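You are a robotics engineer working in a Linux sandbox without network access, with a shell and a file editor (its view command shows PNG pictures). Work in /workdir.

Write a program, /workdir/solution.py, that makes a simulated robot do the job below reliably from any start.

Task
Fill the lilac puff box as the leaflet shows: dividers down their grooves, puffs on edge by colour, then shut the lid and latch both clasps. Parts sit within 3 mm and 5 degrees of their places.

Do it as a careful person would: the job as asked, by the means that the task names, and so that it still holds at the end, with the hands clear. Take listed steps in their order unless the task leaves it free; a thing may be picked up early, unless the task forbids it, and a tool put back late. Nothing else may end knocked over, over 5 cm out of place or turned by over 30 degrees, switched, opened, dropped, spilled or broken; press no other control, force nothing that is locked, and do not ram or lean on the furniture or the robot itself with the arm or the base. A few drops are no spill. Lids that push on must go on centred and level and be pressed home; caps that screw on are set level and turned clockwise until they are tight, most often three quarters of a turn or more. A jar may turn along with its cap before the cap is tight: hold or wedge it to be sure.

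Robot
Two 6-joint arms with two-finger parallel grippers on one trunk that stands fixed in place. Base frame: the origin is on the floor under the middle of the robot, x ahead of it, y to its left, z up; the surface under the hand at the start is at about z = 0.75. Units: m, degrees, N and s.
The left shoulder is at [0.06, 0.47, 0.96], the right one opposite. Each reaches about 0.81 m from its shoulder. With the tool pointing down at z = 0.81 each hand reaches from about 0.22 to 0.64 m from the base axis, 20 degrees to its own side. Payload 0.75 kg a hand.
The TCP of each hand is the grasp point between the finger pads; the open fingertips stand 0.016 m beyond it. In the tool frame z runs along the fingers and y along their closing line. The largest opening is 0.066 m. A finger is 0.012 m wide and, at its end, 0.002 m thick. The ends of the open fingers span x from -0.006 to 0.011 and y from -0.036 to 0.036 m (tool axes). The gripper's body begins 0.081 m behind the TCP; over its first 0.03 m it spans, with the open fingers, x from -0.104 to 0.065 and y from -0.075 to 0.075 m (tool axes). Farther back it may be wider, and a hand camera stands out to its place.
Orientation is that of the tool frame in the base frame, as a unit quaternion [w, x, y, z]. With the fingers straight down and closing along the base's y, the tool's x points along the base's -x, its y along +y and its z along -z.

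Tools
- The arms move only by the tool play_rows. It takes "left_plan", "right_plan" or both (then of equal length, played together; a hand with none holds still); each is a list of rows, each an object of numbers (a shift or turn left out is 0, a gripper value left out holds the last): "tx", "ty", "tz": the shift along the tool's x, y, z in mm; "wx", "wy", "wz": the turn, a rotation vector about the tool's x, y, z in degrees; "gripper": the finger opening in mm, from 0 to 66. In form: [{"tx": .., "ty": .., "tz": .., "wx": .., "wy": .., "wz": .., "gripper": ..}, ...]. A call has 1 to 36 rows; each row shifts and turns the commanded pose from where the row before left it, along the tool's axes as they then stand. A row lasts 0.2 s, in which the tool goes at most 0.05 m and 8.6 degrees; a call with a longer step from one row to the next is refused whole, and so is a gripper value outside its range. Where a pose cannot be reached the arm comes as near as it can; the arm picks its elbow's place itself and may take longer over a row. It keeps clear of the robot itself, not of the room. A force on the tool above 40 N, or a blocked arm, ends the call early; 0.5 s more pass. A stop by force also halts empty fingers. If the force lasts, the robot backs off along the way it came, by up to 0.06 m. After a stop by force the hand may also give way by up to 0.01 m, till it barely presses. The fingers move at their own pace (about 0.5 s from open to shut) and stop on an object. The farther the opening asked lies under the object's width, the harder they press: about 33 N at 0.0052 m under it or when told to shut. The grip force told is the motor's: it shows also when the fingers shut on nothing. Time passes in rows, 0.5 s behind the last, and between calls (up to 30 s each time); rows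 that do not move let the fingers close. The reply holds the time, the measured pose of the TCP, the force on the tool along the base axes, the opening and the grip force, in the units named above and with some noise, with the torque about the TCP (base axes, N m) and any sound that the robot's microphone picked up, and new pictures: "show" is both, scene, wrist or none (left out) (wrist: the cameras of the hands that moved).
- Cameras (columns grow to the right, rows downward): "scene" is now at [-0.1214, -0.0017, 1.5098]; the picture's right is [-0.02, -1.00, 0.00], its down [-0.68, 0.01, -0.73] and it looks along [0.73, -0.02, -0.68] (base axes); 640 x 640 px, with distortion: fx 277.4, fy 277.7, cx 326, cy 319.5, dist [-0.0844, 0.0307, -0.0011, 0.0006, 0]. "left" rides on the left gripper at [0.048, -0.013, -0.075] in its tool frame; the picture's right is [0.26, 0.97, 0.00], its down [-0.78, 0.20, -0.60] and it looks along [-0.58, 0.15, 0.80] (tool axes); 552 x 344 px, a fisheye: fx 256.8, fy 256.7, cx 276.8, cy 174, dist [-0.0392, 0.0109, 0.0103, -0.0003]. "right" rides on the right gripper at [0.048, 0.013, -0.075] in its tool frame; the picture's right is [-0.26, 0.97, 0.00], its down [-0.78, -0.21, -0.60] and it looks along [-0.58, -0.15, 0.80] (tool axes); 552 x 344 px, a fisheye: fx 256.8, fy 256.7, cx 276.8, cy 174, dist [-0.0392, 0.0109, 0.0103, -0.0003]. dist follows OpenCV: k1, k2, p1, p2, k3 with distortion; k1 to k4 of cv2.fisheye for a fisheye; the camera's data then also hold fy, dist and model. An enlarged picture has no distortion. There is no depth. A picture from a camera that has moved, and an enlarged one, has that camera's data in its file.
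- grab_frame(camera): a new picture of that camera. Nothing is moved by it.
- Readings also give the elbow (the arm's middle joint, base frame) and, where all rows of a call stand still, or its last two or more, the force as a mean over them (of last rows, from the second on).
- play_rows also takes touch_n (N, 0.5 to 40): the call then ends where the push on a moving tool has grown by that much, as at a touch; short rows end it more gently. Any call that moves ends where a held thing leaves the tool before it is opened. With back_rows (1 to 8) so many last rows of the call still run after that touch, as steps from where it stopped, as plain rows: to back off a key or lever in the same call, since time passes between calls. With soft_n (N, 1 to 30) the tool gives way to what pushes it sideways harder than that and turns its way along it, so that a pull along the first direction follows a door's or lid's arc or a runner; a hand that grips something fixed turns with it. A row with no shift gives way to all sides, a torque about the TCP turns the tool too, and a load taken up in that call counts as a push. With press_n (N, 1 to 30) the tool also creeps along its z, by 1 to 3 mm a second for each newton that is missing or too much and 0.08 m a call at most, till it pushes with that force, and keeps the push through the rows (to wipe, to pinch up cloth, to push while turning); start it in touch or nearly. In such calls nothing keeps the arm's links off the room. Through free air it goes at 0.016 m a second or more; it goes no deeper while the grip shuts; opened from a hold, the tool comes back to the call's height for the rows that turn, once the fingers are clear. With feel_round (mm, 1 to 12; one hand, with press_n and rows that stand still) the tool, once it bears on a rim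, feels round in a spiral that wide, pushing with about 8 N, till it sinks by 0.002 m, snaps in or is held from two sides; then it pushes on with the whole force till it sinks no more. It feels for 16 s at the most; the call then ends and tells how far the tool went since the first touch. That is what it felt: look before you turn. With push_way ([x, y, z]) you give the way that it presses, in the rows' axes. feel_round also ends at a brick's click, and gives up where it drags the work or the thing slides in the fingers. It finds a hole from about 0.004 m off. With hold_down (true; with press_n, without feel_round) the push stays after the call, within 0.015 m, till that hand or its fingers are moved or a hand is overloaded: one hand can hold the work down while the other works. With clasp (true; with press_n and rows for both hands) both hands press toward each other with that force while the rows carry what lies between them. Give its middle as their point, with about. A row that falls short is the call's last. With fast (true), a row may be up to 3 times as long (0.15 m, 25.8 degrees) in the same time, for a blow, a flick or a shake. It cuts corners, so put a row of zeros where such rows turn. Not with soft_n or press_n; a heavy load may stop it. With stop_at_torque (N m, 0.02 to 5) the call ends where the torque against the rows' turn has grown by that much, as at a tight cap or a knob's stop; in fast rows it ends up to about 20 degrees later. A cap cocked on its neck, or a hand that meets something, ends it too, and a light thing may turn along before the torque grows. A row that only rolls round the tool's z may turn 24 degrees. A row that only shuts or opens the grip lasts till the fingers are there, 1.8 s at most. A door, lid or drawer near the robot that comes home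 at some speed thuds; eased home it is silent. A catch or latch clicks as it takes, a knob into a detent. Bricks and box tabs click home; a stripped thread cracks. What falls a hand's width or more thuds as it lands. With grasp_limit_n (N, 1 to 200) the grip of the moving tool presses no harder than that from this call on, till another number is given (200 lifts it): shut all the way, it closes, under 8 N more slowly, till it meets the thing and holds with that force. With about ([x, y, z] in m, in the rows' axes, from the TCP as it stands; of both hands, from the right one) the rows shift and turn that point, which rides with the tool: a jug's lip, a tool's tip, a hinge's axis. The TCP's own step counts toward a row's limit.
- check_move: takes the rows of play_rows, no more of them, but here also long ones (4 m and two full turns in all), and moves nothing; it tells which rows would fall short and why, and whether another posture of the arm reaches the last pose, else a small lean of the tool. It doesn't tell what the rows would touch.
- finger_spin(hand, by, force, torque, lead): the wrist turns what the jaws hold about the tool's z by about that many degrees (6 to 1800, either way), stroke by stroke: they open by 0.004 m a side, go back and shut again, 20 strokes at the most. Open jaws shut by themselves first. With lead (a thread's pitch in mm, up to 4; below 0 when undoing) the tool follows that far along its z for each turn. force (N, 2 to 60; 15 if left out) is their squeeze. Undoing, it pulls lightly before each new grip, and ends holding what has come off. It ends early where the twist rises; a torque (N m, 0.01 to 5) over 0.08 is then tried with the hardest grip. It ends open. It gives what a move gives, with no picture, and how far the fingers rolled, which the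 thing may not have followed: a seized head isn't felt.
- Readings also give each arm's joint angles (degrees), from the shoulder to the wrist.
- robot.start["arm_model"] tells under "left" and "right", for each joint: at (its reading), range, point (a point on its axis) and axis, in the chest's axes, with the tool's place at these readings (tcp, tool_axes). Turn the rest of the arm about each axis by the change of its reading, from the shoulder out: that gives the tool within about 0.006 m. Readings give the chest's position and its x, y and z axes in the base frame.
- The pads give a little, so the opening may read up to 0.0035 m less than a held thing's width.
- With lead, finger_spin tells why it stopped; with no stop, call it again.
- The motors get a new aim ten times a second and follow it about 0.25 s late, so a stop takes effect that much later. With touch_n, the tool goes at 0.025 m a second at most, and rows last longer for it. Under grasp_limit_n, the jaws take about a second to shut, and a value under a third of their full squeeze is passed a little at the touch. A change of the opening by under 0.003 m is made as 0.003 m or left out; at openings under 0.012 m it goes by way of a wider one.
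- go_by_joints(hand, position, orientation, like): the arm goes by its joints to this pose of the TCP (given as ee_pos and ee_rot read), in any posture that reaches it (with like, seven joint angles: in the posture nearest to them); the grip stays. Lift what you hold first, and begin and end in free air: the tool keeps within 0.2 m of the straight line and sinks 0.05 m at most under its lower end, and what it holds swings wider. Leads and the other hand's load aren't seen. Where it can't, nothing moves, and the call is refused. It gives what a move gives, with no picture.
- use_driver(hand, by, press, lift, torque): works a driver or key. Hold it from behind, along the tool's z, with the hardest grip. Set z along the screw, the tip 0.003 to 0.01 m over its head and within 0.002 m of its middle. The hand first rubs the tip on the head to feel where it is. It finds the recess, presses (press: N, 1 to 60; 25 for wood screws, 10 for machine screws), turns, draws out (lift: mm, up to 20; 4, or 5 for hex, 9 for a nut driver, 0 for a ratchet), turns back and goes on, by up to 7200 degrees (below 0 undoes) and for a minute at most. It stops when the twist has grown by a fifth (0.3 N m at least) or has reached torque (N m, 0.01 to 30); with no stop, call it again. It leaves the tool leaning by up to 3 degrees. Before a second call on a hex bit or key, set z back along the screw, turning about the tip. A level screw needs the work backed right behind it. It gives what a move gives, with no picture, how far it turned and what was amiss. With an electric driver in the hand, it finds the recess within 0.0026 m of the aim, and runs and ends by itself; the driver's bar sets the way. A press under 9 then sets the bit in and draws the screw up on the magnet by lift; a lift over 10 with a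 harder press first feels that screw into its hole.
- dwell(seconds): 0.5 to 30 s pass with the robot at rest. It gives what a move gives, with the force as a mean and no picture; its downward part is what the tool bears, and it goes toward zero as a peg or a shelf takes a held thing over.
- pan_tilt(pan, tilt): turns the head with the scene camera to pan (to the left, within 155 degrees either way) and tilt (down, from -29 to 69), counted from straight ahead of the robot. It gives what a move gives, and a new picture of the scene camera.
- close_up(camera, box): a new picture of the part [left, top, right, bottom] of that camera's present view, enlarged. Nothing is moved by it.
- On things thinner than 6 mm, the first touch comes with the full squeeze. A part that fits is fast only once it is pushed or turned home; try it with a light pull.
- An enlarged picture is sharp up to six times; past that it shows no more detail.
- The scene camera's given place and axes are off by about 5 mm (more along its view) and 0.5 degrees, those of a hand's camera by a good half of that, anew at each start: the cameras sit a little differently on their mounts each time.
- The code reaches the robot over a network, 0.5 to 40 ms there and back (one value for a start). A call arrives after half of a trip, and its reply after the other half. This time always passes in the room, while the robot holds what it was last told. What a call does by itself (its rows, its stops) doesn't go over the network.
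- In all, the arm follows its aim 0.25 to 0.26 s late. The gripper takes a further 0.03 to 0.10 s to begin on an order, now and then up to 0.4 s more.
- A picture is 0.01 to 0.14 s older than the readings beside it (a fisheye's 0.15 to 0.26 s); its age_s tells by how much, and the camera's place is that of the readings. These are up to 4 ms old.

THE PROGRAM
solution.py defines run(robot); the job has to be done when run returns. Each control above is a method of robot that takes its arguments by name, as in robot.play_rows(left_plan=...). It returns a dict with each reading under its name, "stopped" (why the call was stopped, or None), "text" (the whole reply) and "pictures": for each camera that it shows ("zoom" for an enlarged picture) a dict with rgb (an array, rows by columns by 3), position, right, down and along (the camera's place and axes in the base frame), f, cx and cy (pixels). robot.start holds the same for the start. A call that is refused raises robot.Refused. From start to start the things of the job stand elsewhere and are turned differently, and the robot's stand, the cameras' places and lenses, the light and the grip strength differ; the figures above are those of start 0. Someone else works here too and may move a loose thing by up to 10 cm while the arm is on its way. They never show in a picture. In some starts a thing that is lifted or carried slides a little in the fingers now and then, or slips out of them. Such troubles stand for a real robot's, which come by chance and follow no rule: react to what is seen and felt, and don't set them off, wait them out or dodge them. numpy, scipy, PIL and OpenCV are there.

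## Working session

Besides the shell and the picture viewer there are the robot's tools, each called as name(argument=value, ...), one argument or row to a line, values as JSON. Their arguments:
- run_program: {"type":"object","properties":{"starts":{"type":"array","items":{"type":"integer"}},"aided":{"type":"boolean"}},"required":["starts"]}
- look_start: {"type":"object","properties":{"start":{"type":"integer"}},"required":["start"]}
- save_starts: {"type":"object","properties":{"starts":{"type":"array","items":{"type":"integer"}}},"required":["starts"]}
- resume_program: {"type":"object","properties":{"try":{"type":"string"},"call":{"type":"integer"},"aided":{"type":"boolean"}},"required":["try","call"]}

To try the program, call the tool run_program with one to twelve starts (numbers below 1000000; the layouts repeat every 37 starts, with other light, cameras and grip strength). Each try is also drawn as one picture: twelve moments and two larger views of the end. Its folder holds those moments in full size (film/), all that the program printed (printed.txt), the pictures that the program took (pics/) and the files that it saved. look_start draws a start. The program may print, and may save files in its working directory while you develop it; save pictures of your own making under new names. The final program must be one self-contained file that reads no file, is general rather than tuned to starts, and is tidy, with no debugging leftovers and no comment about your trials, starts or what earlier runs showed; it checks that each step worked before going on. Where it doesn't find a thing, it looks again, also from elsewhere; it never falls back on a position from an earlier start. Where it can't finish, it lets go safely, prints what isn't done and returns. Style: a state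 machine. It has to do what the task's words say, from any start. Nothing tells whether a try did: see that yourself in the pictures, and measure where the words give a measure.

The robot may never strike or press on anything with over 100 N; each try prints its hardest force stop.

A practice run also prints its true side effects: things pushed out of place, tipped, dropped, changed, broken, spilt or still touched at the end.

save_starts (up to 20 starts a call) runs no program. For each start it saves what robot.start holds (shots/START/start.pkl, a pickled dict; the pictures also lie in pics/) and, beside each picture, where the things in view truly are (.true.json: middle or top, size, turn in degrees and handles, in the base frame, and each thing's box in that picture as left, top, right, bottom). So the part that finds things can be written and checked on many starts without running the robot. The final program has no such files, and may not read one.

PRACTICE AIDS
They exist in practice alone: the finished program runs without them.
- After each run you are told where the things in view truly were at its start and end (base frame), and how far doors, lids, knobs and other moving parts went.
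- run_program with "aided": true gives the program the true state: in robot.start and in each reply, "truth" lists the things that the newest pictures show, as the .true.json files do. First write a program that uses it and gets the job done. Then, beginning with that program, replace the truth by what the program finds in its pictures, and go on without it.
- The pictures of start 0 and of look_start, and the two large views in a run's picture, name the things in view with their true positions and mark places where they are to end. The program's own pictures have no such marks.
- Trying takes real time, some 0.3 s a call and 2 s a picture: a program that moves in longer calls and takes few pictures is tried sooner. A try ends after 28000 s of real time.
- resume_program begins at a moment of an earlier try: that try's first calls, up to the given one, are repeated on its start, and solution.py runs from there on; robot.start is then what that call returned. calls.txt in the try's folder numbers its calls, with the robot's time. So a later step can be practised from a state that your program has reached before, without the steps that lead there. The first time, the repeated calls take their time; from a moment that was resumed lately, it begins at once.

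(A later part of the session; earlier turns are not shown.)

```bash
cd /workdir && cat src/job.py | head -520
```

```text
# ---------------------------------------------------------------- the job

CRUISE = 0.125
TILTS = range(0, 45, 4)
DIVIDER_GRIP = 0.009
PUFF_GRIP = 0.018
TRAY_RIBBON = -95.0
MEETING_TILTS = (78, -25)
LOOSE = np.r_[0.003, 0.003, 0.002, np.radians([2, 0.01, 3]), 0.05]
SEATED = np.r_[0.004, 0.002, 0.0004, np.radians([2, 0.01, 2]), 0.05]
OFFERED = np.r_[0.013, 0.013, 0.009, np.radians([1.5, 0.01, 4])]
OFFERED_ANYHOW = np.r_[0.007, 0.007, 0.007, np.radians([4, 0.01, 4])]
FALLEN = np.r_[0.003, 0.003, 0.003, np.radians([5, 0.01, 5]), 0.03]
ANYHOW = np.r_[0.015, 0.015, 0.005, np.radians([15, 0.01, 15])]
NEARLY = np.r_[0.008, 0.008, 0.004, np.radians([5, 0.01, 5])]
SEEN_NEARER = 0.001
SIGHT_SLOPE = 0.75
PUFF_TOLERANCE = 0.0015
LONE_PUFF = 0.0115
STRADDLE = 0.062
LATCHED = 0.064


class Stuck(Exception):
    """A step has failed too often to go on."""


def raised(T, height):
    """A frame moved straight up or down to a height over the table."""
    return shift(z=TABLE + height - T[2, 3]) @ T


def pinch(P, tilt):
    """The tool pose that holds a puff at P by the top of its faces."""
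    return hand_at(P @ shift(z=PUFF_GRIP), tilt)


def effort(arm, tilt, *frames, liked=5):
    """How awkward it is for an arm to work at and above frames with its wrist tilted toward the robot."""
    poses = [hand_at(raised(T, height), tilt) for T in frames for height in (0.04, CRUISE)]
    return ((tilt - liked) / 8) ** 2 + 1000 * arm.strain(*poses)


def easiest(arms, *frames):
    """The arm and the tilt that serve some frames best."""
    return min(product(arms, TILTS), key=lambda way: effort(*way, *frames))


def straddle(B, k, arm, lean, x, z):
    """The tool pose with one fingertip at x and z before a clasp of a box at B, and the other over its lid."""
    side = SIDE[arm.name]
    return hand_at(B @ shift(x, CLASPS[k] + 0.003 * side, z) @ turn('y', -18) @ shift(STRADDLE / 2) @ turn('z', -90 * side), lean)


def latching(arms, B, k):
    """The least effort of latching a clasp of a box at B, with its arm and lean."""
    ways = [(lean / 10 + 1000 * arm.strain(straddle(B, k, arm, lean, -0.069, 0.116), straddle(B, k, arm, lean, -0.065, 0.047)),
             arm, lean) for arm in (arms if k == 0 else arms[::-1]) for lean in (10, 20, 30, 40)]
    return min(ways, key=lambda way: way[0])


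def sighted(eye, T, height):
    """A frame slid along the line of sight to a height over the table."""
    return pose(T[:3, :3], eye + (T[:3, 3] - eye) * (TABLE + height - eye[2]) / (T[2, 3] - eye[2]))


def off_flat(ribbon):
    """The turn about its axis by which a puff misses standing on a flat of its rim."""
    return ribbon % FACET - FACET / 2


class Job:
    """The states are methods, each of which returns the next one."""

    def __init__(self, robot):
        self.robot = robot
        self.arms = self.left, self.right = Arm(robot, 'left'), Arm(robot, 'right')
        self.box, self.rack, self.tray = Box(), Rack(), Tray()
        self.arm, self.goal = self.left, None
        self.strays, self.doubts, self.first_scene, self.surveyed = [], set(), None, False
        self.attempts = Counter()

    def run(self):
        state = self.begin
        while state:
            try:
                state = state()
            except Stuck as stuck:
                print('Giving up:', stuck)
                state = self.finish
            except (Trouble, self.robot.Refused) as trouble:
                state = self.note(trouble)

    def note(self, trouble):
        print('Trouble:', trouble)
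        self.attempts['trouble'] += 1
        if isinstance(trouble, Strayed):
            self.strays.insert(0, trouble)
            self.doubt_puffs(trouble.place, 0.09)
        else:
            self.surveyed = False
        return self.regroup if self.attempts['trouble'] <= 25 else self.finish

    def spend(self, step, limit):
        """Counts an attempt at a step."""
        self.attempts[step] += 1
        if self.attempts[step] > limit:
            raise Stuck('%s has failed %d times' % (step, limit))
        return self.attempts[step]

    # ------------------------------------------------------------ getting about and looking

    def other(self, arm):
        return self.left if arm is self.right else self.right

    def park(self, arm, far=False):
        rest = shift(0.25, 0.55 * SIDE[arm.name], 1.02) if far else shift(0.3, 0.4 * SIDE[arm.name], 1.0)
        if arm.tool[1, 3] * SIDE[arm.name] < abs(rest[1, 3]) - 0.03 or arm.tool[2, 3] < 0.95:
            arm.rise(CRUISE)
            arm.travel(rest @ DOWN)

    def use(self, arm):
        """Makes an arm the working one and takes the other out of its way."""
        self.arm = arm
        self.park(self.other(arm))
        return arm

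    def look(self, thing, half=0.95, needed=True):
        """Updates where a thing and the held part are; returns the picture."""
        view = self.arm.picture(half)
        if not self.arm.locate(thing, view) and needed:
            raise Trouble('the %s is not where it was' % thing.name)
        if self.arm.part:
            self.arm.inspect(view)
        return view

    def approach(self, thing, goal):
        """Brings the hand over a thing, to the tool pose goal(), and looks."""
        arm = self.arm
        arm.rise(CRUISE)
        arm.head_for(thing)
        if thing.name in arm.offsets:
            arm.travel(goal())
            with suppress(Trouble):
                return self.look(thing)
        self.overlook(thing)
        arm.travel(goal())
        return self.look(thing)

    def head_picture(self, turn_no):
        """A picture of the table with both arms out of the way, from one of three angles."""
        for arm in self.arms:
            self.park(arm, far=True)
        pan, tilt = [(0, 52), (8, 47), (-8, 56)][turn_no % 3]
        scene = View(self.robot.pan_tilt(pan=pan, tilt=tilt)['pictures']['scene'])
        uv = np.clip(scene.project(corners_of((0.2, 0.75), (-0.55, 0.62), (0.78,))), 0, scene.w - 1)
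        return View(self.robot.close_up(camera='scene', box=[int(k) for k in (*uv.min(0), *uv.max(0))])['pictures']['zoom'])

    def overlook(self, thing):
        """Finds a thing afresh from high above it."""
        arm, above = self.arm, thing.pose @ shift(z=0.22)
        inward = unit((shoulder(arm.name) - above[:3, 3]) * [1, 1, 0])
        poses = [hand_at(pose(p=d * inward) @ above, tilt) for d in np.arange(0, 0.2, 0.01) for tilt in (10, 0)]
        arm.rise(CRUISE)
        arm.travel(min(poses, key=lambda T: arm.strain(T)))
        view = arm.picture(1.0, -0.3)
        if not arm.locate(thing, view, wide=True):
            raise Trouble('the %s does not show from above' % thing.name)
        if thing is self.tray and not thing.colours:
            thing.sort_colours(view, arm.tool @ arm.mount)

    # ------------------------------------------------------------ states: beginning, choosing and ending

    def begin(self):
        for arm in self.arms:
            if not arm.calibrate(arm.lens):
                arm.calibrate(View(self.robot.grab_frame(camera=arm.name)['pictures'][arm.name]))
        return self.survey

    def regroup(self):
        """After a trouble: sees what the hands still hold, and frees an empty one from what it may touch."""
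        for arm in self.arms:
            arm.recover()
            arm.check_hold()
        for arm in self.arms:
            tips = arm.tool @ TIP
            if tips[2, 3] < TABLE + 0.08:
                self.doubt_puffs(tips, 0.03)
            if not arm.part and arm.squeeze > 2:
                arm.grip(0.066 if arm.width > WIDE else arm.width + 0.01)
            if not arm.part and np.linalg.norm((tips - self.other(arm).tool @ TIP)[:3, 3]) < 0.1:
                arm.glide(arm.tool @ shift(z=-0.07))
        return self.choose

    def survey(self):
        """Finds the things on the table with the head camera; after a trouble, from another angle each time."""
        scene, things = self.head_picture(self.attempts['trouble']), [self.tray, self.box, self.rack]
        self.first_scene = self.first_scene or scene
        for n, thing in enumerate(things):
            found = find_on_table(scene, thing, things[:n])
            if found is not None and (thing.pose is None or apart(found, thing.pose) > 0.02):
                thing.pose = thing.home = found
                for arm in self.arms:
                    arm.offsets.pop(thing.name, None)
            if thing.pose is None:
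                raise Trouble('the %s does not show in the head camera' % thing.name)
        self.surveyed = True
        return self.choose

    def choose(self):
        """Picks the next step of the leaflet."""
        box = self.box
        if not self.surveyed:
            return self.survey
        for arm in self.arms:
            if arm.part:
                self.arm = arm
                return self.seat_divider if isinstance(arm.part, Divider) else self.carry_puff
        self.strays.sort(key=lambda stray: stray.laid)
        if self.strays and not self.strays[0].laid:
            return self.find_stray
        if self.doubts:
            return self.check_puffs
        if len(box.dividers) < len(GROOVES):
            return self.fetch_divider
        if not box.puffs and not self.attempts['room']:
            return self.make_room
        if self.misplaced():
            return self.lift_misplaced
        if self.strays:
            return self.find_stray
        if len(box.puffs) < len(PLACES):
            return self.fetch_puff
        if box.lid:
            return self.shut_lid
        return self.latch if len(box.latched) < len(CLASPS) else self.finish

    def finish(self):
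        """Puts back what a hand still holds, takes the hands clear and tells what is left."""
        for arm in self.arms:
            with suppress(Trouble, self.robot.Refused):
                arm.recover()
                if arm.part:
                    self.put_back(self.use(arm))
            with suppress(Trouble, self.robot.Refused):
                arm.recover()
                self.park(arm)
        box = self.box
        seated = [k for k, T in box.puffs.items() if k not in self.doubts and np.linalg.norm(T[:2, 3]) < 0.003]
        left = {'dividers to set in': len(GROOVES) - len(box.dividers), 'puffs to set in place': len(PLACES) - len(seated),
                'lid to shut': int(box.lid > 0), 'clasps to latch': len(CLASPS) - len(box.latched)}
        undone = ', '.join('%d %s' % (count, what) for what, count in left.items() if count)
        print('Not done: ' + undone if undone else 'Done: the box is filled, shut and latched.')

    def put_back(self, arm):
        """Sets the held part down over a free slot of the arm's own stand; returns where."""
        stand = self.rack if arm is self.left else self.tray

        def above(way, height):
            return stand.pose @ shift(*stand.slots[way[0]]) @ shift(z=height) @ turn('y', way[1]) @ inv(arm.held)

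        def cost(way):
            free = min([0.07] + [apart(above(way, 0) @ arm.held, stray.place) for stray in self.strays])
            return arm.strain(above(way, 0.015), above(way, 0.08)) - free + 1e-5 * abs(way[1]) + (way[0] in stand.full)

        way = min(product(range(len(stand.slots)), (0, -FACET, FACET) if isinstance(arm.part, Puff) else (0,)), key=cost)
        self.approach(stand, lambda: above(way, 0.08))
        arm.glide(above(way, 0.015))
        arm.settle(above(way, 0.015), 0.0015, 2)
        arm.release(min(arm.width + 0.016, 0.066))
        return arm.tool @ arm.held

    # ------------------------------------------------------------ states: dividers

    def groove(self, k):
        return self.box.pose @ shift(0, GROOVES[k], SEAT_HEIGHT)

    def divider_grip(self, arm, source, k):
        """The least effort of moving a divider into a groove, with its tilt and how far off the middle it grips."""
        return min((effort(arm, tilt, source @ shift(-back), self.groove(k) @ shift(-back), liked=12) + 250 * back, tilt, back)
                   for tilt in TILTS for back in (0, 0.015))

    def fetch_divider(self):
        """Fills the grooves from the right; one that the left arm can't reach well is served by way of a nearer one."""
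        box, rack = self.box, self.rack
        k = max(set(range(len(GROOVES))) - box.dividers)
        if box.name not in self.left.offsets:
            self.use(self.left)
            self.overlook(box)
        slot = max(rack.full)

        def cost(j):
            onward = 1 + self.divider_grip(self.right, self.groove(j), k)[0] if j < k else 0
            return onward + (j not in box.dividers) * (1 + self.divider_grip(self.left, rack.pose @ shift(*rack.slots[slot]), j)[0])

        j = min(range(k, -1, -1), key=cost)
        if j in box.dividers:
            self.use(self.right)
            self.pull_divider(box, shift(0, GROOVES[j], SEAT_HEIGHT), k)
            box.dividers.discard(j)
        else:
            self.use(self.left)
            self.pull_divider(rack, shift(*rack.slots[slot]), j)
            rack.full.discard(slot)
        return self.seat_divider

    def pull_divider(self, thing, slot, k):
        arm, self.goal = self.arm, k
        tilt, back = self.divider_grip(arm, thing.pose @ slot, k)[1:]

        def above(height):
            return hand_at(thing.pose @ slot @ shift(-back, 0, DIVIDER_GRIP + height), tilt)

        arm.grip(0.016)
        self.approach(thing, lambda: above(0.08))
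        arm.glide(above(0.032), step=0.02)
        self.look(thing)
        arm.settle(above(0.032), 0.002)
        arm.glide(above(0.0))
        arm.settle(above(0.0), 0.0012)
        if not arm.take(Divider(), thing.pose @ slot):
            arm.grip(0.016)
            raise Trouble('the fingers shut on no divider in the %s' % thing.name)

    def seat_divider(self):
        """The near corner dips in first and draws the box along, so that the far one clears the far rim."""
        arm, box, k = self.use(self.arm), self.box, self.goal
        self.spend('setting in divider %d' % k, 8)

        def corner_at(x, z, dip=0):
            corner = box.pose @ shift(x, GROOVES[k], z) @ turn('y', -dip)
            return corner @ shift(Divider.half[0], 0, Divider.half[2]) @ inv(arm.held)

        self.approach(box, lambda: corner_at(-0.042, 0.082, 7))
        arm.glide(corner_at(-0.0425, 0.063, 7))
        self.look(box, 0.7)
        arm.settle(corner_at(-0.0425, 0.063, 7), 0.0009)
        arm.glide(corner_at(-0.0448, 0.056, 7), corner_at(-0.0492, 0.0505, 7), step=0.003)
        arm.settle(corner_at(-0.0494, 0.0505, 7), 0.0018, 2)
        log('    drawn', fmt(inv(corner_at(-0.0494, 0.0505, 7) @ arm.held) @ arm.tool @ arm.held))
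        arm.glide(corner_at(-0.0494, 0.045, 2.5), step=0.003)
        self.look(box, 0.7, needed=False)
        ends = apply(inv(self.groove(k)) @ arm.tool @ arm.held, corners_of((-0.045, 0.045), (0,), (-Divider.half[2],)))
        log('    ends', ends.ravel() * 1000)
        if arm.trust > 0.38 and np.all(np.abs(ends[:, :2]) < (0.0477, 0.0033)) and ends[:, 2].max() < 0.054 - SEAT_HEIGHT:
            for goal in (corner_at(-0.0463, 0.031), corner_at(-0.0452, 0.008)):
                arm.glide(goal, step=0.008)
                log('    depth', fmt(inv(goal @ arm.held) @ arm.tool @ arm.held))
                if arm.short_of(goal) > 0.009:
                    break
            else:
                arm.release(0.012)
                return self.check_divider
        arm.rise(CRUISE)
        return self.seat_divider

    def check_divider(self):
        arm, box, k = self.arm, self.box, self.goal
        box.dividers.add(k)
        arm.rise(0.085)
        arm.glide(pose(p=0.06 * SIDE[arm.name] * box.pose[:3, 1]) @ arm.tool, step=0.02)
        offset = box.divider_offset(self.look(box), arm.tool @ arm.mount, k)
        log('    seated', k, offset)
        if offset is None or offset > 0.0034:
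            box.dividers.discard(k)
            raise Strayed(Divider(), self.groove(k), 'does not show in its groove')
        return self.choose

    def make_room(self):
        """Slides the box a little by its middle divider, if its clasps lie too near the robot for a hand to get at."""
        box, k = self.box, len(GROOVES) // 2
        self.attempts['room'] += 1

        def cost(B):
            latches = [latching(self.arms, shift(-0.005) @ B, j)[0] for j in range(len(CLASPS))]
            return max(latches) + 6 * (B is not box.pose) + 50 * np.linalg.norm((B - box.pose)[:3, 3])

        goal = min([box.pose] + [shift(d) @ box.home for d in (0.02, 0.03, 0.04)], key=cost)
        if goal is box.pose:
            return self.choose
        log('ROOM', fmt(inv(box.pose) @ goal), cost(box.pose), cost(goal))
        arm = self.use(easiest(self.arms, self.groove(k), goal)[0])
        self.pull_divider(box, shift(0, GROOVES[k], SEAT_HEIGHT), k)
        arm.glide(shift(z=0.002) @ goal @ inv(box.pose) @ arm.tool, step=0.004)
        moved = arm.tool @ arm.held @ shift(0, -GROOVES[k])
        box.pose = flat_pose(*moved[:2, 3], TABLE, yaw_of(moved))
        arm.release(0.012)
        return self.check_divider

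    # ------------------------------------------------------------ states: puffs

    def place(self, k):
        """Where a puff shows to the hands' cameras when it stands in its place."""
        return self.box.pose @ shift(-SEEN_NEARER, 0.995 * PLACES[k][1], SEAT_HEIGHT)

    def placer(self, k):
        """The arm that sets a puff in; the right one spares the hand-over."""
        costs = {arm: min(effort(arm, tilt, self.place(k)) for tilt in TILTS) for arm in self.arms}
        return self.right if costs[self.right] < costs[self.left] + 3.6 else self.left

    def free_places(self, colour=None):
        """The free places, of one colour if asked, in the order in which they are filled."""
        free = [k for k in range(len(PLACES)) if k not in self.box.puffs and colour in (None, PLACES[k][0])]
        return sorted(free, key=lambda k: (k // 2, k % 2 != (self.placer(k | 1) is self.left)))

    def known_puffs(self):
        """The colours and poses of the puffs that stand in the tray or in the box, or wait their turn beside them."""
        tray = self.tray
        known = [(tray.colours and tray.colours[j], tray.pose @ shift(*tray.slots[j])) for j in tray.full]
        known += [(stray.part.colour, stray.place) for stray in self.strays[1:] if stray.laid]
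        return known + [(PLACES[k][0], self.place(k) @ T) for k, T in self.box.puffs.items()]

    def doubt_puffs(self, place, reach):
        self.doubts |= {k for k in self.box.puffs if apart(self.place(k), place) < reach}

    def fetch_puff(self):
        """Takes a puff so turned in the fingers that it will come down on a flat of its rim."""
        arm, tray = self.use(self.right), self.tray
        arm.grip(0.028)
        if not tray.colours:
            self.overlook(tray)
        k = self.free_places()[0]
        slot = min(j for j in tray.full if tray.colours[j] == PLACES[k][0])
        puff, placer = Puff(PLACES[k][0]), self.placer(k)
        direct = placer is arm
        lag = -off_flat(TRAY_RIBBON - (0 if direct else MEETING_TILTS[0] - MEETING_TILTS[1] - 3.5))

        def place():
            return tray.pose @ shift(*tray.slots[slot])

        ways = [(later + lag + n * FACET, later) for later in range(0, 45, 2) for n in (-2, -1, 0, 1)]
        tilt, later = min((way for way in ways if -10 < way[0] < 45),
                          key=lambda way: effort(arm, way[0], place()) + 2 * effort(placer, way[1], self.place(k)))
        turned = turn('y', later * direct - tilt)

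        def above(P, height):
            return shift(z=height) @ pinch(P @ turned, later * direct)

        self.approach(tray, lambda: above(place(), 0.07))
        arm.glide(above(place(), 0.025), step=0.02)
        view = self.look(tray)
        seen = arm.spot(puff, [place()], view, SEATED)
        if seen is None:
            tray.full.discard(slot)
            raise Strayed(puff, place(), 'does not show in its slot')
        P = pose(place()[:3, :3], seen[:3, 3])
        arm.glide(above(P, 0.0))
        arm.settle(above(P, 0.0), 0.0015)
        tray.full.discard(slot)
        if not arm.take(puff, P @ turned):
            arm.grip(0.028)
            raise Strayed(puff, place(), 'was missed by the fingers')
        self.goal, puff.placer, puff.tilt = k, placer.name, later
        puff.drift = (0.0001 if direct else 0.0006, -0.0004 * SIDE[placer.name])
        return self.carry_puff

    def carry_puff(self):
        """A puff goes in only where nothing can be in its way."""
        arm, partner = self.arm, self.box.puffs.get(self.goal ^ 1, np.eye(4))
        if arm.by_rim:
            return self.hand_over
        if not all(stray.laid for stray in self.strays):
            return self.lay_aside
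        if self.doubts:
            return self.check_puffs
        if partner[1, 3] * (-1) ** self.goal > 0.0025 or partner[1, 1] < np.cos(np.radians(7)):
            return self.lay_aside
        return self.seat_puff if arm.part.placer == arm.name else self.hand_over

    def meeting(self, giver, taker, tilt):
        """The tool pose in which a puff is offered, and in that tool's frame the puff as the other hand will hold it."""
        side = SIDE[taker.name]
        if not giver.by_rim:
            place = flat_pose(0.3, 0.06 * side, 0.98, 35 * side)
            offer = pinch(place @ turn('y', -MEETING_TILTS[0]), 0)
            return offer, pose((inv(offer) @ place @ turn('y', tilt - MEETING_TILTS[1]))[:3, :3], giver.held[:3, 3])
        ways = []
        for u in RANDOM.uniform(-1, 1, (12000, 8)):
            held = giver.held @ turn('y', 20 * u[0] + 180 * (u[1] > 0)) @ turn('z', 180 * (u[2] > 0))
            take = hand_at(flat_pose(0.36 + 0.06 * u[3], 0.1 * u[4], 1.0, 90 * u[5]) @ turn('x', 80 * u[6]), 60 * u[7])
            offer = take @ inv(pinch(held, tilt))
            giving, taking = offer[:3, 2], take[:3, 2]
            if giving[1] * side > 0.3 and giving[2] < 0.1 and taking @ (0, side, 1) < -0.7 and giving @ taking < 0.1:
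                strain = giver.strain(offer, offer @ shift(z=-0.05)) + taker.strain(take, take @ shift(z=-0.1))
                rolls = sum(abs(inverse(arm.name, T)[5]) for arm, T in ((giver, offer), (taker, take)))
                ways.append((1000 * strain + rolls + 12 * max(giving @ taking, -0.5) + taking @ offer[:3, 0], offer, held))
        if not ways:
            raise Stuck('the hands find no way to meet')
        return min(ways, key=lambda way: way[0])[1:]

    def hand_over(self):
        """A puff that has slid so far that the hands would get in each other's way is laid aside instead."""
        giver, taker, puff = self.arm, self.other(self.arm), self.arm.part
        side, tilt = SIDE[taker.name], puff.tilt * (puff.placer == taker.name)
        self.spend('handing over', 40)
        giver.rise(CRUISE)
        giver.inspect(giver.picture())
        offer, held = self.meeting(giver, taker, tilt)
        hands = hand_points(np.array([np.eye(4), pinch(held, tilt)]), (giver.width, 0.02))
        if not giver.by_rim and (giver.trust < 0.5 or np.linalg.norm(hands[0][:, None] - hands[1], axis=2).min() < 0.013):
            return self.lay_aside
        taker.rise(CRUISE)
        taker.grip(0.03)
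        taker.travel(shift(0.3, 0.25 * side, 1.04) @ DOWN)
        giver.travel(offer)
        P, spin, opening = giver.tool @ giver.held, inv(giver.held) @ held, 0.066 if giver.by_rim else 0.03
        puff.covering = (giver.held @ form(puff, np.zeros(7)), giver.width) if giver.by_rim else None

        def short(distance):
            return pinch(P @ spin, tilt) @ shift(z=-distance)

        taker.travel(short(0.1), short(0.05))
        for distance, wide in ((0.015, OFFERED_ANYHOW if giver.by_rim else OFFERED), (0.0, None)):
            P = taker.spot(puff, [P], taker.picture(), LOOSE, wide)
            if P is None:
                raise Trouble('the offered puff does not show')
            taker.glide(short(distance))
        taker.settle(short(0.0), 0.0015)
        if not taker.take(puff, P @ spin):
```

```bash
cd /workdir && sed -n 520,900p src/job.py
```

```text
        if not taker.take(puff, P @ spin):
            raise Trouble('the fingers shut on no puff in the hand-over')
        giver.grip(opening)
        if giver.width < opening - 0.008:
            giver.grip(0.0)
            taker.release(0.03)
            raise Trouble('the fingers of one hand lie over those of the other')
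        self.arm, giver.part = taker, None
        giver.travel(giver.tool @ shift(z=-0.05), shift(0.3, -0.4 * side, 1.0) @ DOWN)
        taker.inspect(taker.picture())
        return self.carry_puff

    def seat_puff(self):
        arm, puff = self.use(self.arm), self.arm.part

        def above(height):
            return self.place(self.goal) @ shift(z=height) @ inv(arm.held)

        view = self.approach(self.box, lambda: above(0.075))
        if arm.trust < 1 or (inv(arm.held) @ TIP)[2, 3] < 0.008:
            return self.lay_aside
        ribbon = puff.ribbon(view, inv(arm.mount) @ arm.held)
        log('    ribbon', ribbon)
        if ribbon is not None:
            arm.held = arm.held @ turn('y', off_flat(ribbon))
            if arm.strain(above(0.06)) > 0.009:
                arm.held = arm.held @ turn('y', FACET)
        arm.glide(above(0.06), step=0.02)
        arm.glide(above(0.03))
        return self.drop_puff

    def drop_puff(self):
        """Lets go with the fingertips level with the dividers' tops."""
        arm, k, drift = self.arm, self.goal, self.arm.part.drift

        def goal():
            tips = apply(inv(arm.held) @ TIP, [(-0.005, 0, 0), (0.005, 0, 0)])[:, 2].min()
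            drop = np.clip(RIM_HEIGHT - 0.002 - SEAT_HEIGHT - tips, 0.003, 0.013)
            return self.place(k) @ shift(-drift[0], -drift[1], drop) @ inv(arm.held)

        self.look(self.box, needed=False)
        arm.glide(goal())
        for _ in range(4):
            if arm.short_of(goal()) > 0.008:
                break
            arm.settle(goal(), 0.0008)
            arm.ease(STILL)
            self.look(self.box, needed=False)
            if arm.off_by(goal()) < 0.0011:
                break
        if np.linalg.norm((arm.tool @ arm.held - goal() @ arm.held)[:3, 3]) > 0.005:
            self.doubt_puffs(self.place(k), 0.02)
            return self.lay_aside
        log('AT', arm.name, k, fmt(inv(self.place(k)) @ arm.tool @ arm.held))
        self.box.puffs[k] = np.eye(4)
        self.doubts.add(k)
        arm.release(0.017)
        arm.rise(0.09)
        arm.wait(1.5)
        self.measure_puffs(k, self.look(self.box))
        return self.choose

    def check_puffs(self):
        """Looks at puffs that may have moved; a hand that holds another one keeps it out of the view."""
        k = min(self.doubts)
        arm, tilt = easiest(self.arms, self.place(k))
        beside = shift(y=0.035 * SIDE[arm.name] * bool(self.use(arm).part))
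        if not arm.part:
            arm.grip(0.03)
        self.measure_puffs(k, self.approach(self.box, lambda: hand_at(raised(self.place(k) @ beside, CRUISE), tilt)))
        return self.choose

    def measure_puffs(self, k, view):
        """Notes how the puffs of a compartment stand to their places; one that isn't there has strayed."""
        puffs = self.box.puffs
        for j in {k, k ^ 1} & set(puffs):
            puff, guesses = Puff(PLACES[j][0]), [puffs.pop(j)] + [shift(x) for x in (-0.011, 0.011, -0.02, 0.02)]
            seen = self.arm.spot(puff, [self.place(j) @ guess for guess in guesses], view, SEATED)
            self.doubts.discard(j)
            if seen is None:
                self.strays.append(Strayed(puff, self.place(j) @ guesses[0], 'does not show in its place'))
            else:
                off = inv(self.place(j)) @ seen
                puffs[j] = shift(SIGHT_SLOPE * off[2, 3], 0, -off[2, 3]) @ off
            log('SEEN', self.arm.name, j, seen is not None and fmt(puffs[j]))

    def misplaced(self):
        """The puffs to set again; with each time that one was, it may come nearer to the leaflet's limit."""
        return [k for k, T in self.box.puffs.items() if T[1, 1] < np.cos(np.radians(3.8))
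                or np.linalg.norm(T[:2, 3]) > min(PUFF_TOLERANCE + 0.0002 * self.attempts['setting puff %d' % k], 0.0027)]

    def lift_misplaced(self):
        """Takes a puff again by its faces; it stands on a flat now, and so it will come down as it is held."""
        box, k = self.box, self.misplaced()[0]
        self.spend('setting puff %d' % k, 10)
        arm, tilt = easiest([self.placer(k)], self.place(k))
        puff, P, side = Puff(PLACES[k][0]), box.puffs[k], (-1) ** k
        top = P[1, 3] + PUFF_GRIP * P[1, 2]
        log('CORRECT', k, fmt(P))

        def above(height, room):
            """The grip, kept off the divider by some room."""
            return self.place(k) @ pinch(shift(P[0, 3], side * min(side * top, -room), height), tilt)

        self.use(arm).grip(0.0175)
        if (arm.tool @ TIP)[2, 3] > TABLE + 0.1 or apart(arm.tool @ TIP, self.place(k)) > 0.03:
            self.approach(box, lambda: above(0.07, 0))
        arm.glide(above(0.014, 0.0003))
        self.look(box, needed=False)
        arm.settle(above(0.014, 0.0003), 0.0008)
        self.doubt_puffs(self.place(k), 0.02)
        arm.glide(above(0.009, 0.0003), above(0.001, 0.0015), step=0.003)
        arm.settle(above(0.001, 0.0015), 0.0015, 2)
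        log('    down', fmt(inv(self.place(k)) @ arm.tool @ TIP @ DOWN))
        del box.puffs[k]
        self.doubts.discard(k)
        blocked = (inv(self.place(k)) @ arm.tool @ TIP)[2, 3] > PUFF_GRIP + 0.004
        if blocked or not arm.take(puff, self.place(k) @ shift(P[0, 3]), LONE_PUFF):
            self.attempts['no room for puff %d' % k] += 1
            arm.grip(0.0175)
            raise Strayed(puff, self.place(k) @ P, 'leaves the fingers no room')
        self.goal, puff.placer, puff.tilt, puff.drift = k, arm.name, tilt, (0, 0)
        arm.glide(shift(z=0.012) @ arm.tool)
        return self.drop_puff

    # ------------------------------------------------------------ states: parts that have strayed

    def lay_aside(self):
        """Puts a puff down, to be taken afresh when its turn comes."""
        puff = self.arm.part
        self.strays.append(Strayed(Puff(puff.colour), self.put_back(self.use(self.arm)), 'was laid aside', laid=True))
        return self.choose

    def view_of(self, place, half):
        """A picture of a place, by which the arm also takes its bearings from the nearest thing."""
        thing = min((self.box, self.rack, self.tray), key=lambda thing: apart(thing.pose, place))
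        view = self.arm.picture_of(place, half)
        if thing.name in self.arm.offsets:
            self.arm.locate(thing, view)
        return view

    def peer(self, place, height):
        """Takes the hand's camera as nearly straight above a place as the arm allows."""
        arm = self.arm
        inward = unit((shoulder(arm.name) - place[:3, 3]) * [1, 1, 0])
        ways = []
        for yaw, tilt, short in product(range(-180, 180, 20), (-20, -5, 10), np.arange(0, 0.2, 0.015)):
            R = hand_at(turn('z', yaw), tilt)[:3, :3]
            T = pose(R, raised(place, height)[:3, 3] + short * inward - R @ arm.mount[:3, 3])
            ways.append((1000 * arm.strain(T) + 100 * short + inverse(arm.name, T)[5] ** 2, T))
        arm.travel(min(ways, key=lambda way: way[0])[1])

    def patches(self, part, view, camera, place):
        """Where a part's colour shows in a picture, nearest to a place first; known puffs don't count."""
        for colour, P in self.known_puffs():
            if colour == part.colour:
                part.blank(view, inv(camera) @ P)
        return sorted(part.patches(view, camera), key=lambda T: apart(T, place))

    def sight(self, stray, half, wide):
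        """Updates the place of a stray from a picture, sought anywhere in it or only nearby; tells whether it showed."""
        arm, part = self.arm, stray.part
        view, camera = self.view_of(stray.place, half), arm.tool @ arm.mount
        guesses = [sighted(camera[:3, 3], patch @ stance, floor + part.height(stance))
                   for patch in self.patches(part, view, camera, stray.place)[:3]
                   for stance in part.stances for floor in (0.003, 0.02, 0.05)]
        seen = arm.spot(part, guesses if wide is ANYHOW else [stray.place], view, FALLEN, wide)
        if seen is not None:
            resting = self.box.floor(seen[:3, 3]) + part.height(seen)
            stray.place = seen if seen[2, 3] - TABLE > resting + 0.006 else sighted(camera[:3, 3], seen, resting)
        log('    stray', seen is not None and fmt(inv(self.box.pose) @ stray.place), seen is not None and self.box.pose[:3, :3].T @ seen[:3, 1])
        return seen is not None

    def find_stray(self):
        """Looks down on where a part was last known, from high up and then from nearer."""
        stray = self.strays[0]
        part = stray.part = Puff(stray.part.colour)
        self.spend('fetching back a ' + part.name, 14)
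        for height, half in ((0.29, 0.9), (0.23, 0.6)):
            arm = self.use(min(self.arms, key=lambda arm: apart(pose(p=shoulder(arm.name)), stray.place)))
            arm.rise(CRUISE)
            arm.grip(0.066)
            self.peer(stray.place, height)
            if not self.sight(stray, half, ANYHOW):
                return self.scan_table
        k = min(self.free_places(part.colour), key=lambda k: apart(self.place(k), stray.place))
        off = inv(self.place(k)) @ stray.place
        near = np.all(np.abs(off[:3, 3] - (0, -0.003 * (-1) ** k, 0)) < (0.022, 0.006, 0.006))
        if near and abs(off[1, 1]) > 0.98 and not self.attempts['no room for puff %d' % k]:
            self.box.puffs[k] = shift(*off[:2, 3])
            self.doubts.add(k)
            self.strays.pop(0)
            return self.choose
        return self.pick_stray

    def scan_table(self):
        """Seeks a stray's colour with the head camera, first where there was none at the start."""
        stray, before = self.strays[0], self.first_scene
        view = self.head_picture(self.spend('seeking a ' + stray.part.name, 7) - 1)
        stray.laid = False
        stray.searched.append(stray.place)
        spent = stray.searched + [P for colour, P in self.known_puffs() if colour == stray.part.colour]
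        fresh = [T for T in self.patches(stray.part, view, view.T, stray.searched[0]) if all(apart(T, P) > 0.025 for P in spent)]
        fresh.sort(key=lambda T: apart(T, self.tray.pose) > 0.13 and bool(sample(stray.part.colouring(before), before.project([[T[:3, 3]]])) > 0.5))
        log('    scan', [fmt(T) for T in fresh])
        stray.place = fresh[0] if fresh else shift(*RANDOM.normal(size=2) * 0.05) @ stray.searched[0]
        self.strays.append(self.strays.pop(0))
        return self.choose

    def room(self, points, place):
        """How far points near a place are from the table and from all that is on it; foam gives a little."""
        gaps = [points[..., 2] - TABLE] + [thing.gap(apply(inv(thing.pose), points), (inv(thing.pose) @ place)[:3, 3])
                                           for thing in (self.box, self.rack, self.tray) if apart(thing.pose, place) < 0.3]
        gaps += [Puff.gap(apply(inv(P), points)) + 0.0015 for _, P in self.known_puffs() if apart(P, place) < 0.09]
        return np.min(gaps, 0)

    def best_grip(self, arm, part, place, like=None):
        """The opening and the tool's poses that take a part with the most room round the fingers, if possible like another pose."""
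        def lack(gaps):
            return np.maximum(2.5 - 1000 * gaps.min(1), 0) ** 2

        def ranked(kind, u):
            u = u[:, kind(place, u)[2][:, 2, 2] < -0.65]
            openings, entries, goals, poor = kind(place, u)
            coming, there = hand_points(entries, openings), hand_points(goals, openings)
            cost = poor[:, 0] + 8 * (1 + goals[:, 2, 2]) + 0.7 * lack(part.gap(apply(inv(place), coming)))
            cost += lack(np.minimum(self.room(coming, place), self.room(there, place)))
            if like is not None:
                cost += 3 * (3 - np.sum(goals[:, :3, :3] * like[:3, :3], (1, 2)))
            ways = [(cost[n] + 1000 * arm.strain(goals[n], goals[n] @ shift(z=-0.09)) + 0.4 * inverse(arm.name, goals[n])[5] ** 2,
                     u[:, n], openings[n, 0], entries[n], goals[n]) for n in np.argsort(cost)[:400]]
            return sorted(ways, key=lambda way: way[0])[:15]

        best = []
        for kind in (part.by_faces, part.by_rim):
            ways = ranked(kind, RANDOM.uniform(-1, 1, (7, 3000, 1)))
            for spread in (0.25, 0.1) * bool(ways):
                u = np.repeat(np.stack([way[1] for way in ways], 1), 40, 1)
                ways = ranked(kind, np.clip(u + spread * RANDOM.normal(size=u.shape) * RANDOM.random((1, u.shape[1], 1)), -1, 1))
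            best += ways[:1]
        best = min(best, key=lambda way: way[0])
        log('    grip %.1f %.1f' % (best[0], 1000 * best[2]), fmt(inv(self.box.pose) @ best[4] @ TIP @ DOWN), 'entry', 1000 * (inv(best[4]) @ best[3])[:3, 3])
        return best[2:]

    def pick_stray(self):
        """Plans a grip, looks again from just before it, and plans anew if that shows the part otherwise."""
        stray, arm, goal = self.strays[0], self.arm, None
        puff, k = stray.part, self.free_places(stray.part.colour)[0]
        for _ in range(3):
            planned = stray.place
            opening, entry, goal = self.best_grip(arm, puff, planned, goal)
            high = entry @ shift(z=-0.08)
            arm.rise(CRUISE)
            arm.grip(opening)
            arm.travel(raised(high, max(CRUISE + 0.016, high[2, 3] - TABLE)))
            arm.glide(high, entry @ shift(z=-0.03), step=0.02)
            self.sight(stray, 0.8, NEARLY)
            if np.linalg.norm((stray.place - planned)[:3, 3]) < 0.003 and abs(stray.place[:3, 1] @ planned[:3, 1]) > 0.99:
                break
        entry, goal = (pose(p=(stray.place - planned)[:3, 3]) @ T for T in (entry, goal))
        arm.settle(entry @ shift(z=-0.03), 0.0015, 2)
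        self.doubt_puffs(stray.place, 0.05)
        arm.glide(entry, goal, step=0.006)
        arm.settle(goal, 0.001, 2)
        log('    reached', fmt(inv(goal) @ arm.tool))
        self.goal, puff.placer, puff.drift = k, self.placer(k).name, (0.0003, 0)
        puff.tilt = easiest([self.placer(k)], self.place(k))[1]
        upright = pose((arm.tool @ DOWN @ turn('y', puff.tilt))[:3, :3], stray.place[:3, 3])
        taken = arm.take_by_rim(puff, stray.place) if opening > WIDE else arm.take(puff, upright, LONE_PUFF)
        log('    width', arm.width)
        stray.laid = False
        if taken:
            self.strays.pop(0)
        else:
            arm.grip(opening)
        arm.glide(arm.tool @ shift(z=-0.06))
        if taken and arm.by_rim:
            arm.rise(CRUISE)
            seen = arm.spot(puff, [arm.tool @ arm.held @ turn('x', a) for a in (0, -20, 20, -40, 40)], arm.picture(), FALLEN)
            arm.held = arm.held if seen is None else inv(arm.tool) @ seen
        return self.choose

    # ------------------------------------------------------------ states: lid and clasps

    def lid_sweep(self, arm, tilt, first, last):
        """Tool poses that go down beside the open lid's end, under it, and with it over its top."""
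        side = SIDE[arm.name]
        angles = np.array([165, 150, 130, 110, 90, 75, 60, 45, 30])
        clear = np.interp(angles, (30, 60, 130), (0.01, 0.014, 0.018))
        points = [(0.12, 0.165, 0.12), (0.12, 0.16, 0.06), (0.12, 0.155, 0.03), (0.12, 0.117, 0.03)]
        points += [apply(lid_pose(a), (-0.017, 0.117, 0.0692 + c)) for a, c in zip(angles, clear)]
        headings = np.interp([180] * 4 + list(angles), (60, 150), (last, first))
        return [hand_at(self.box.pose @ flat_pose(x, side * y, z, side * h), tilt) for (x, y, z), h in zip(points, headings)]

    def shut_lid(self):
        """Lifts the lid by its end with the shut fingers and carries it over its top."""
        box = self.box
        self.spend('shutting the lid', 4)

        def cost(way):
            arm, tilt, first, last = way
            unusual = (58 - tilt) / 2 + ((first + 62) / 12) ** 2 + ((last + 80) / 15) ** 2 + 3 * (arm is self.right)
            return unusual + 1000 * arm.strain(*self.lid_sweep(*way))

        way = min(product(self.arms, (58, 52), range(-94, -37, 8), (-70, -80, -92, -102)), key=cost)
        log('LID', way[0].name, way[1:], cost(way))
        arm, end = self.use(way[0]), shift(0.03, 0.09 * SIDE[way[0].name], CRUISE)
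        arm.grip(0.0, grasp_limit_n=200)
        self.approach(box, lambda: hand_at(box.pose @ end, easiest([arm], box.pose @ end)[1]))
        arm.travel(*self.lid_sweep(*way)[:2])
        self.look(box, needed=False)
        for T in self.lid_sweep(*way)[2:]:
            arm.glide(T)
        box.lid = 0
        arm.rise(0.16)
        return self.latch

    def latch(self):
        """Looks at a clasp and, while it stands out, swings it in with the near fingertip, above its lip where that can't jam."""
        box = self.box
        k = min(set(range(len(CLASPS))) - box.latched)
        arm, lean = latching(self.arms, box.pose, k)[1:]
        log('LATCH', k, arm.name, lean, latching(self.arms, box.pose, k)[0])

        def at(x, z):
            return straddle(box.pose, k, arm, lean, x, z)

        self.use(arm).rise(0.13)
        arm.head_for(box)
        arm.grip(0.066, grasp_limit_n=200)
        arm.travel(at(-0.069, 0.116))
        view = arm.picture()
        out = box.clasp_front(view, arm.tool @ arm.mount, CLASPS[k]) if arm.locate(box, view, wide=True) else None
        log('    front', out)
        if out is None:
            box.lid = 0 if self.attempts['latching clasp 0'] else 180.0
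            raise Trouble('no clasp shows at the front of the box')
        if out < LATCHED:
            box.latched.add(k)
            return self.choose
        press = min(21 + 3 * self.spend('latching clasp %d' % k, 5), 30)
        arm.grip(STRADDLE)
        arm.glide(at(-0.067, 0.076), step=0.02)
        self.look(box, needed=False)
        arm.settle(at(-0.067, 0.076), 0.0015, 2)
        arm.glide(at(-0.066, 0.064), at(-0.061, 0.054), step=0.003)
        self.squeeze_clasp(arm, press)
        arm.grip(0.066, grasp_limit_n=200)
        return self.latch

    def squeeze_clasp(self, arm, press):
        """Holds the lid down with the far finger and squeezes until the clasp clicks."""
        way = unit(unit((shoulder(arm.name) - arm.tool[:3, 3]) * [1, 1, 0]) * 0.25 + self.box.pose[:3, 0] * 0.1 - [0, 0, 1])
        tips = apply(arm.tool @ TIP, [(0, s * STRADDLE / 2, 0) for s in (-1, 1)])
        pivot = pose(self.box.pose[:3, :3], tips[tips[:, 2].argmax()])
        roll = row_of(inv(arm.tool) @ pivot @ turn('y', -1.1) @ inv(pivot) @ arm.tool)
        opening, arm.clicks = STRADDLE, 0
        with suppress(Trouble):
            arm.send([STILL] * 10, press_n=press, push_way=list(way @ arm.tool[:3, :3]))
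            while not arm.clicks and opening > max(arm.width - 0.011, 0.044):
                opening -= 0.003
                arm.send([dict(roll, gripper=1000 * opening), STILL])
        with suppress(Trouble):
            for limit in (8, 2):
                arm.send([STILL] * 3, grasp_limit_n=limit)
            height = arm.tool[2, 3]
            for _ in range(5):
                arm.send([row_of(pose(p=-0.003 * way @ arm.tool[:3, :3]))] * 4)
                if arm.tool[2, 3] > height + 0.003:
                    break
        arm.lose_track()


def run(robot):
    Job(robot).run()
```

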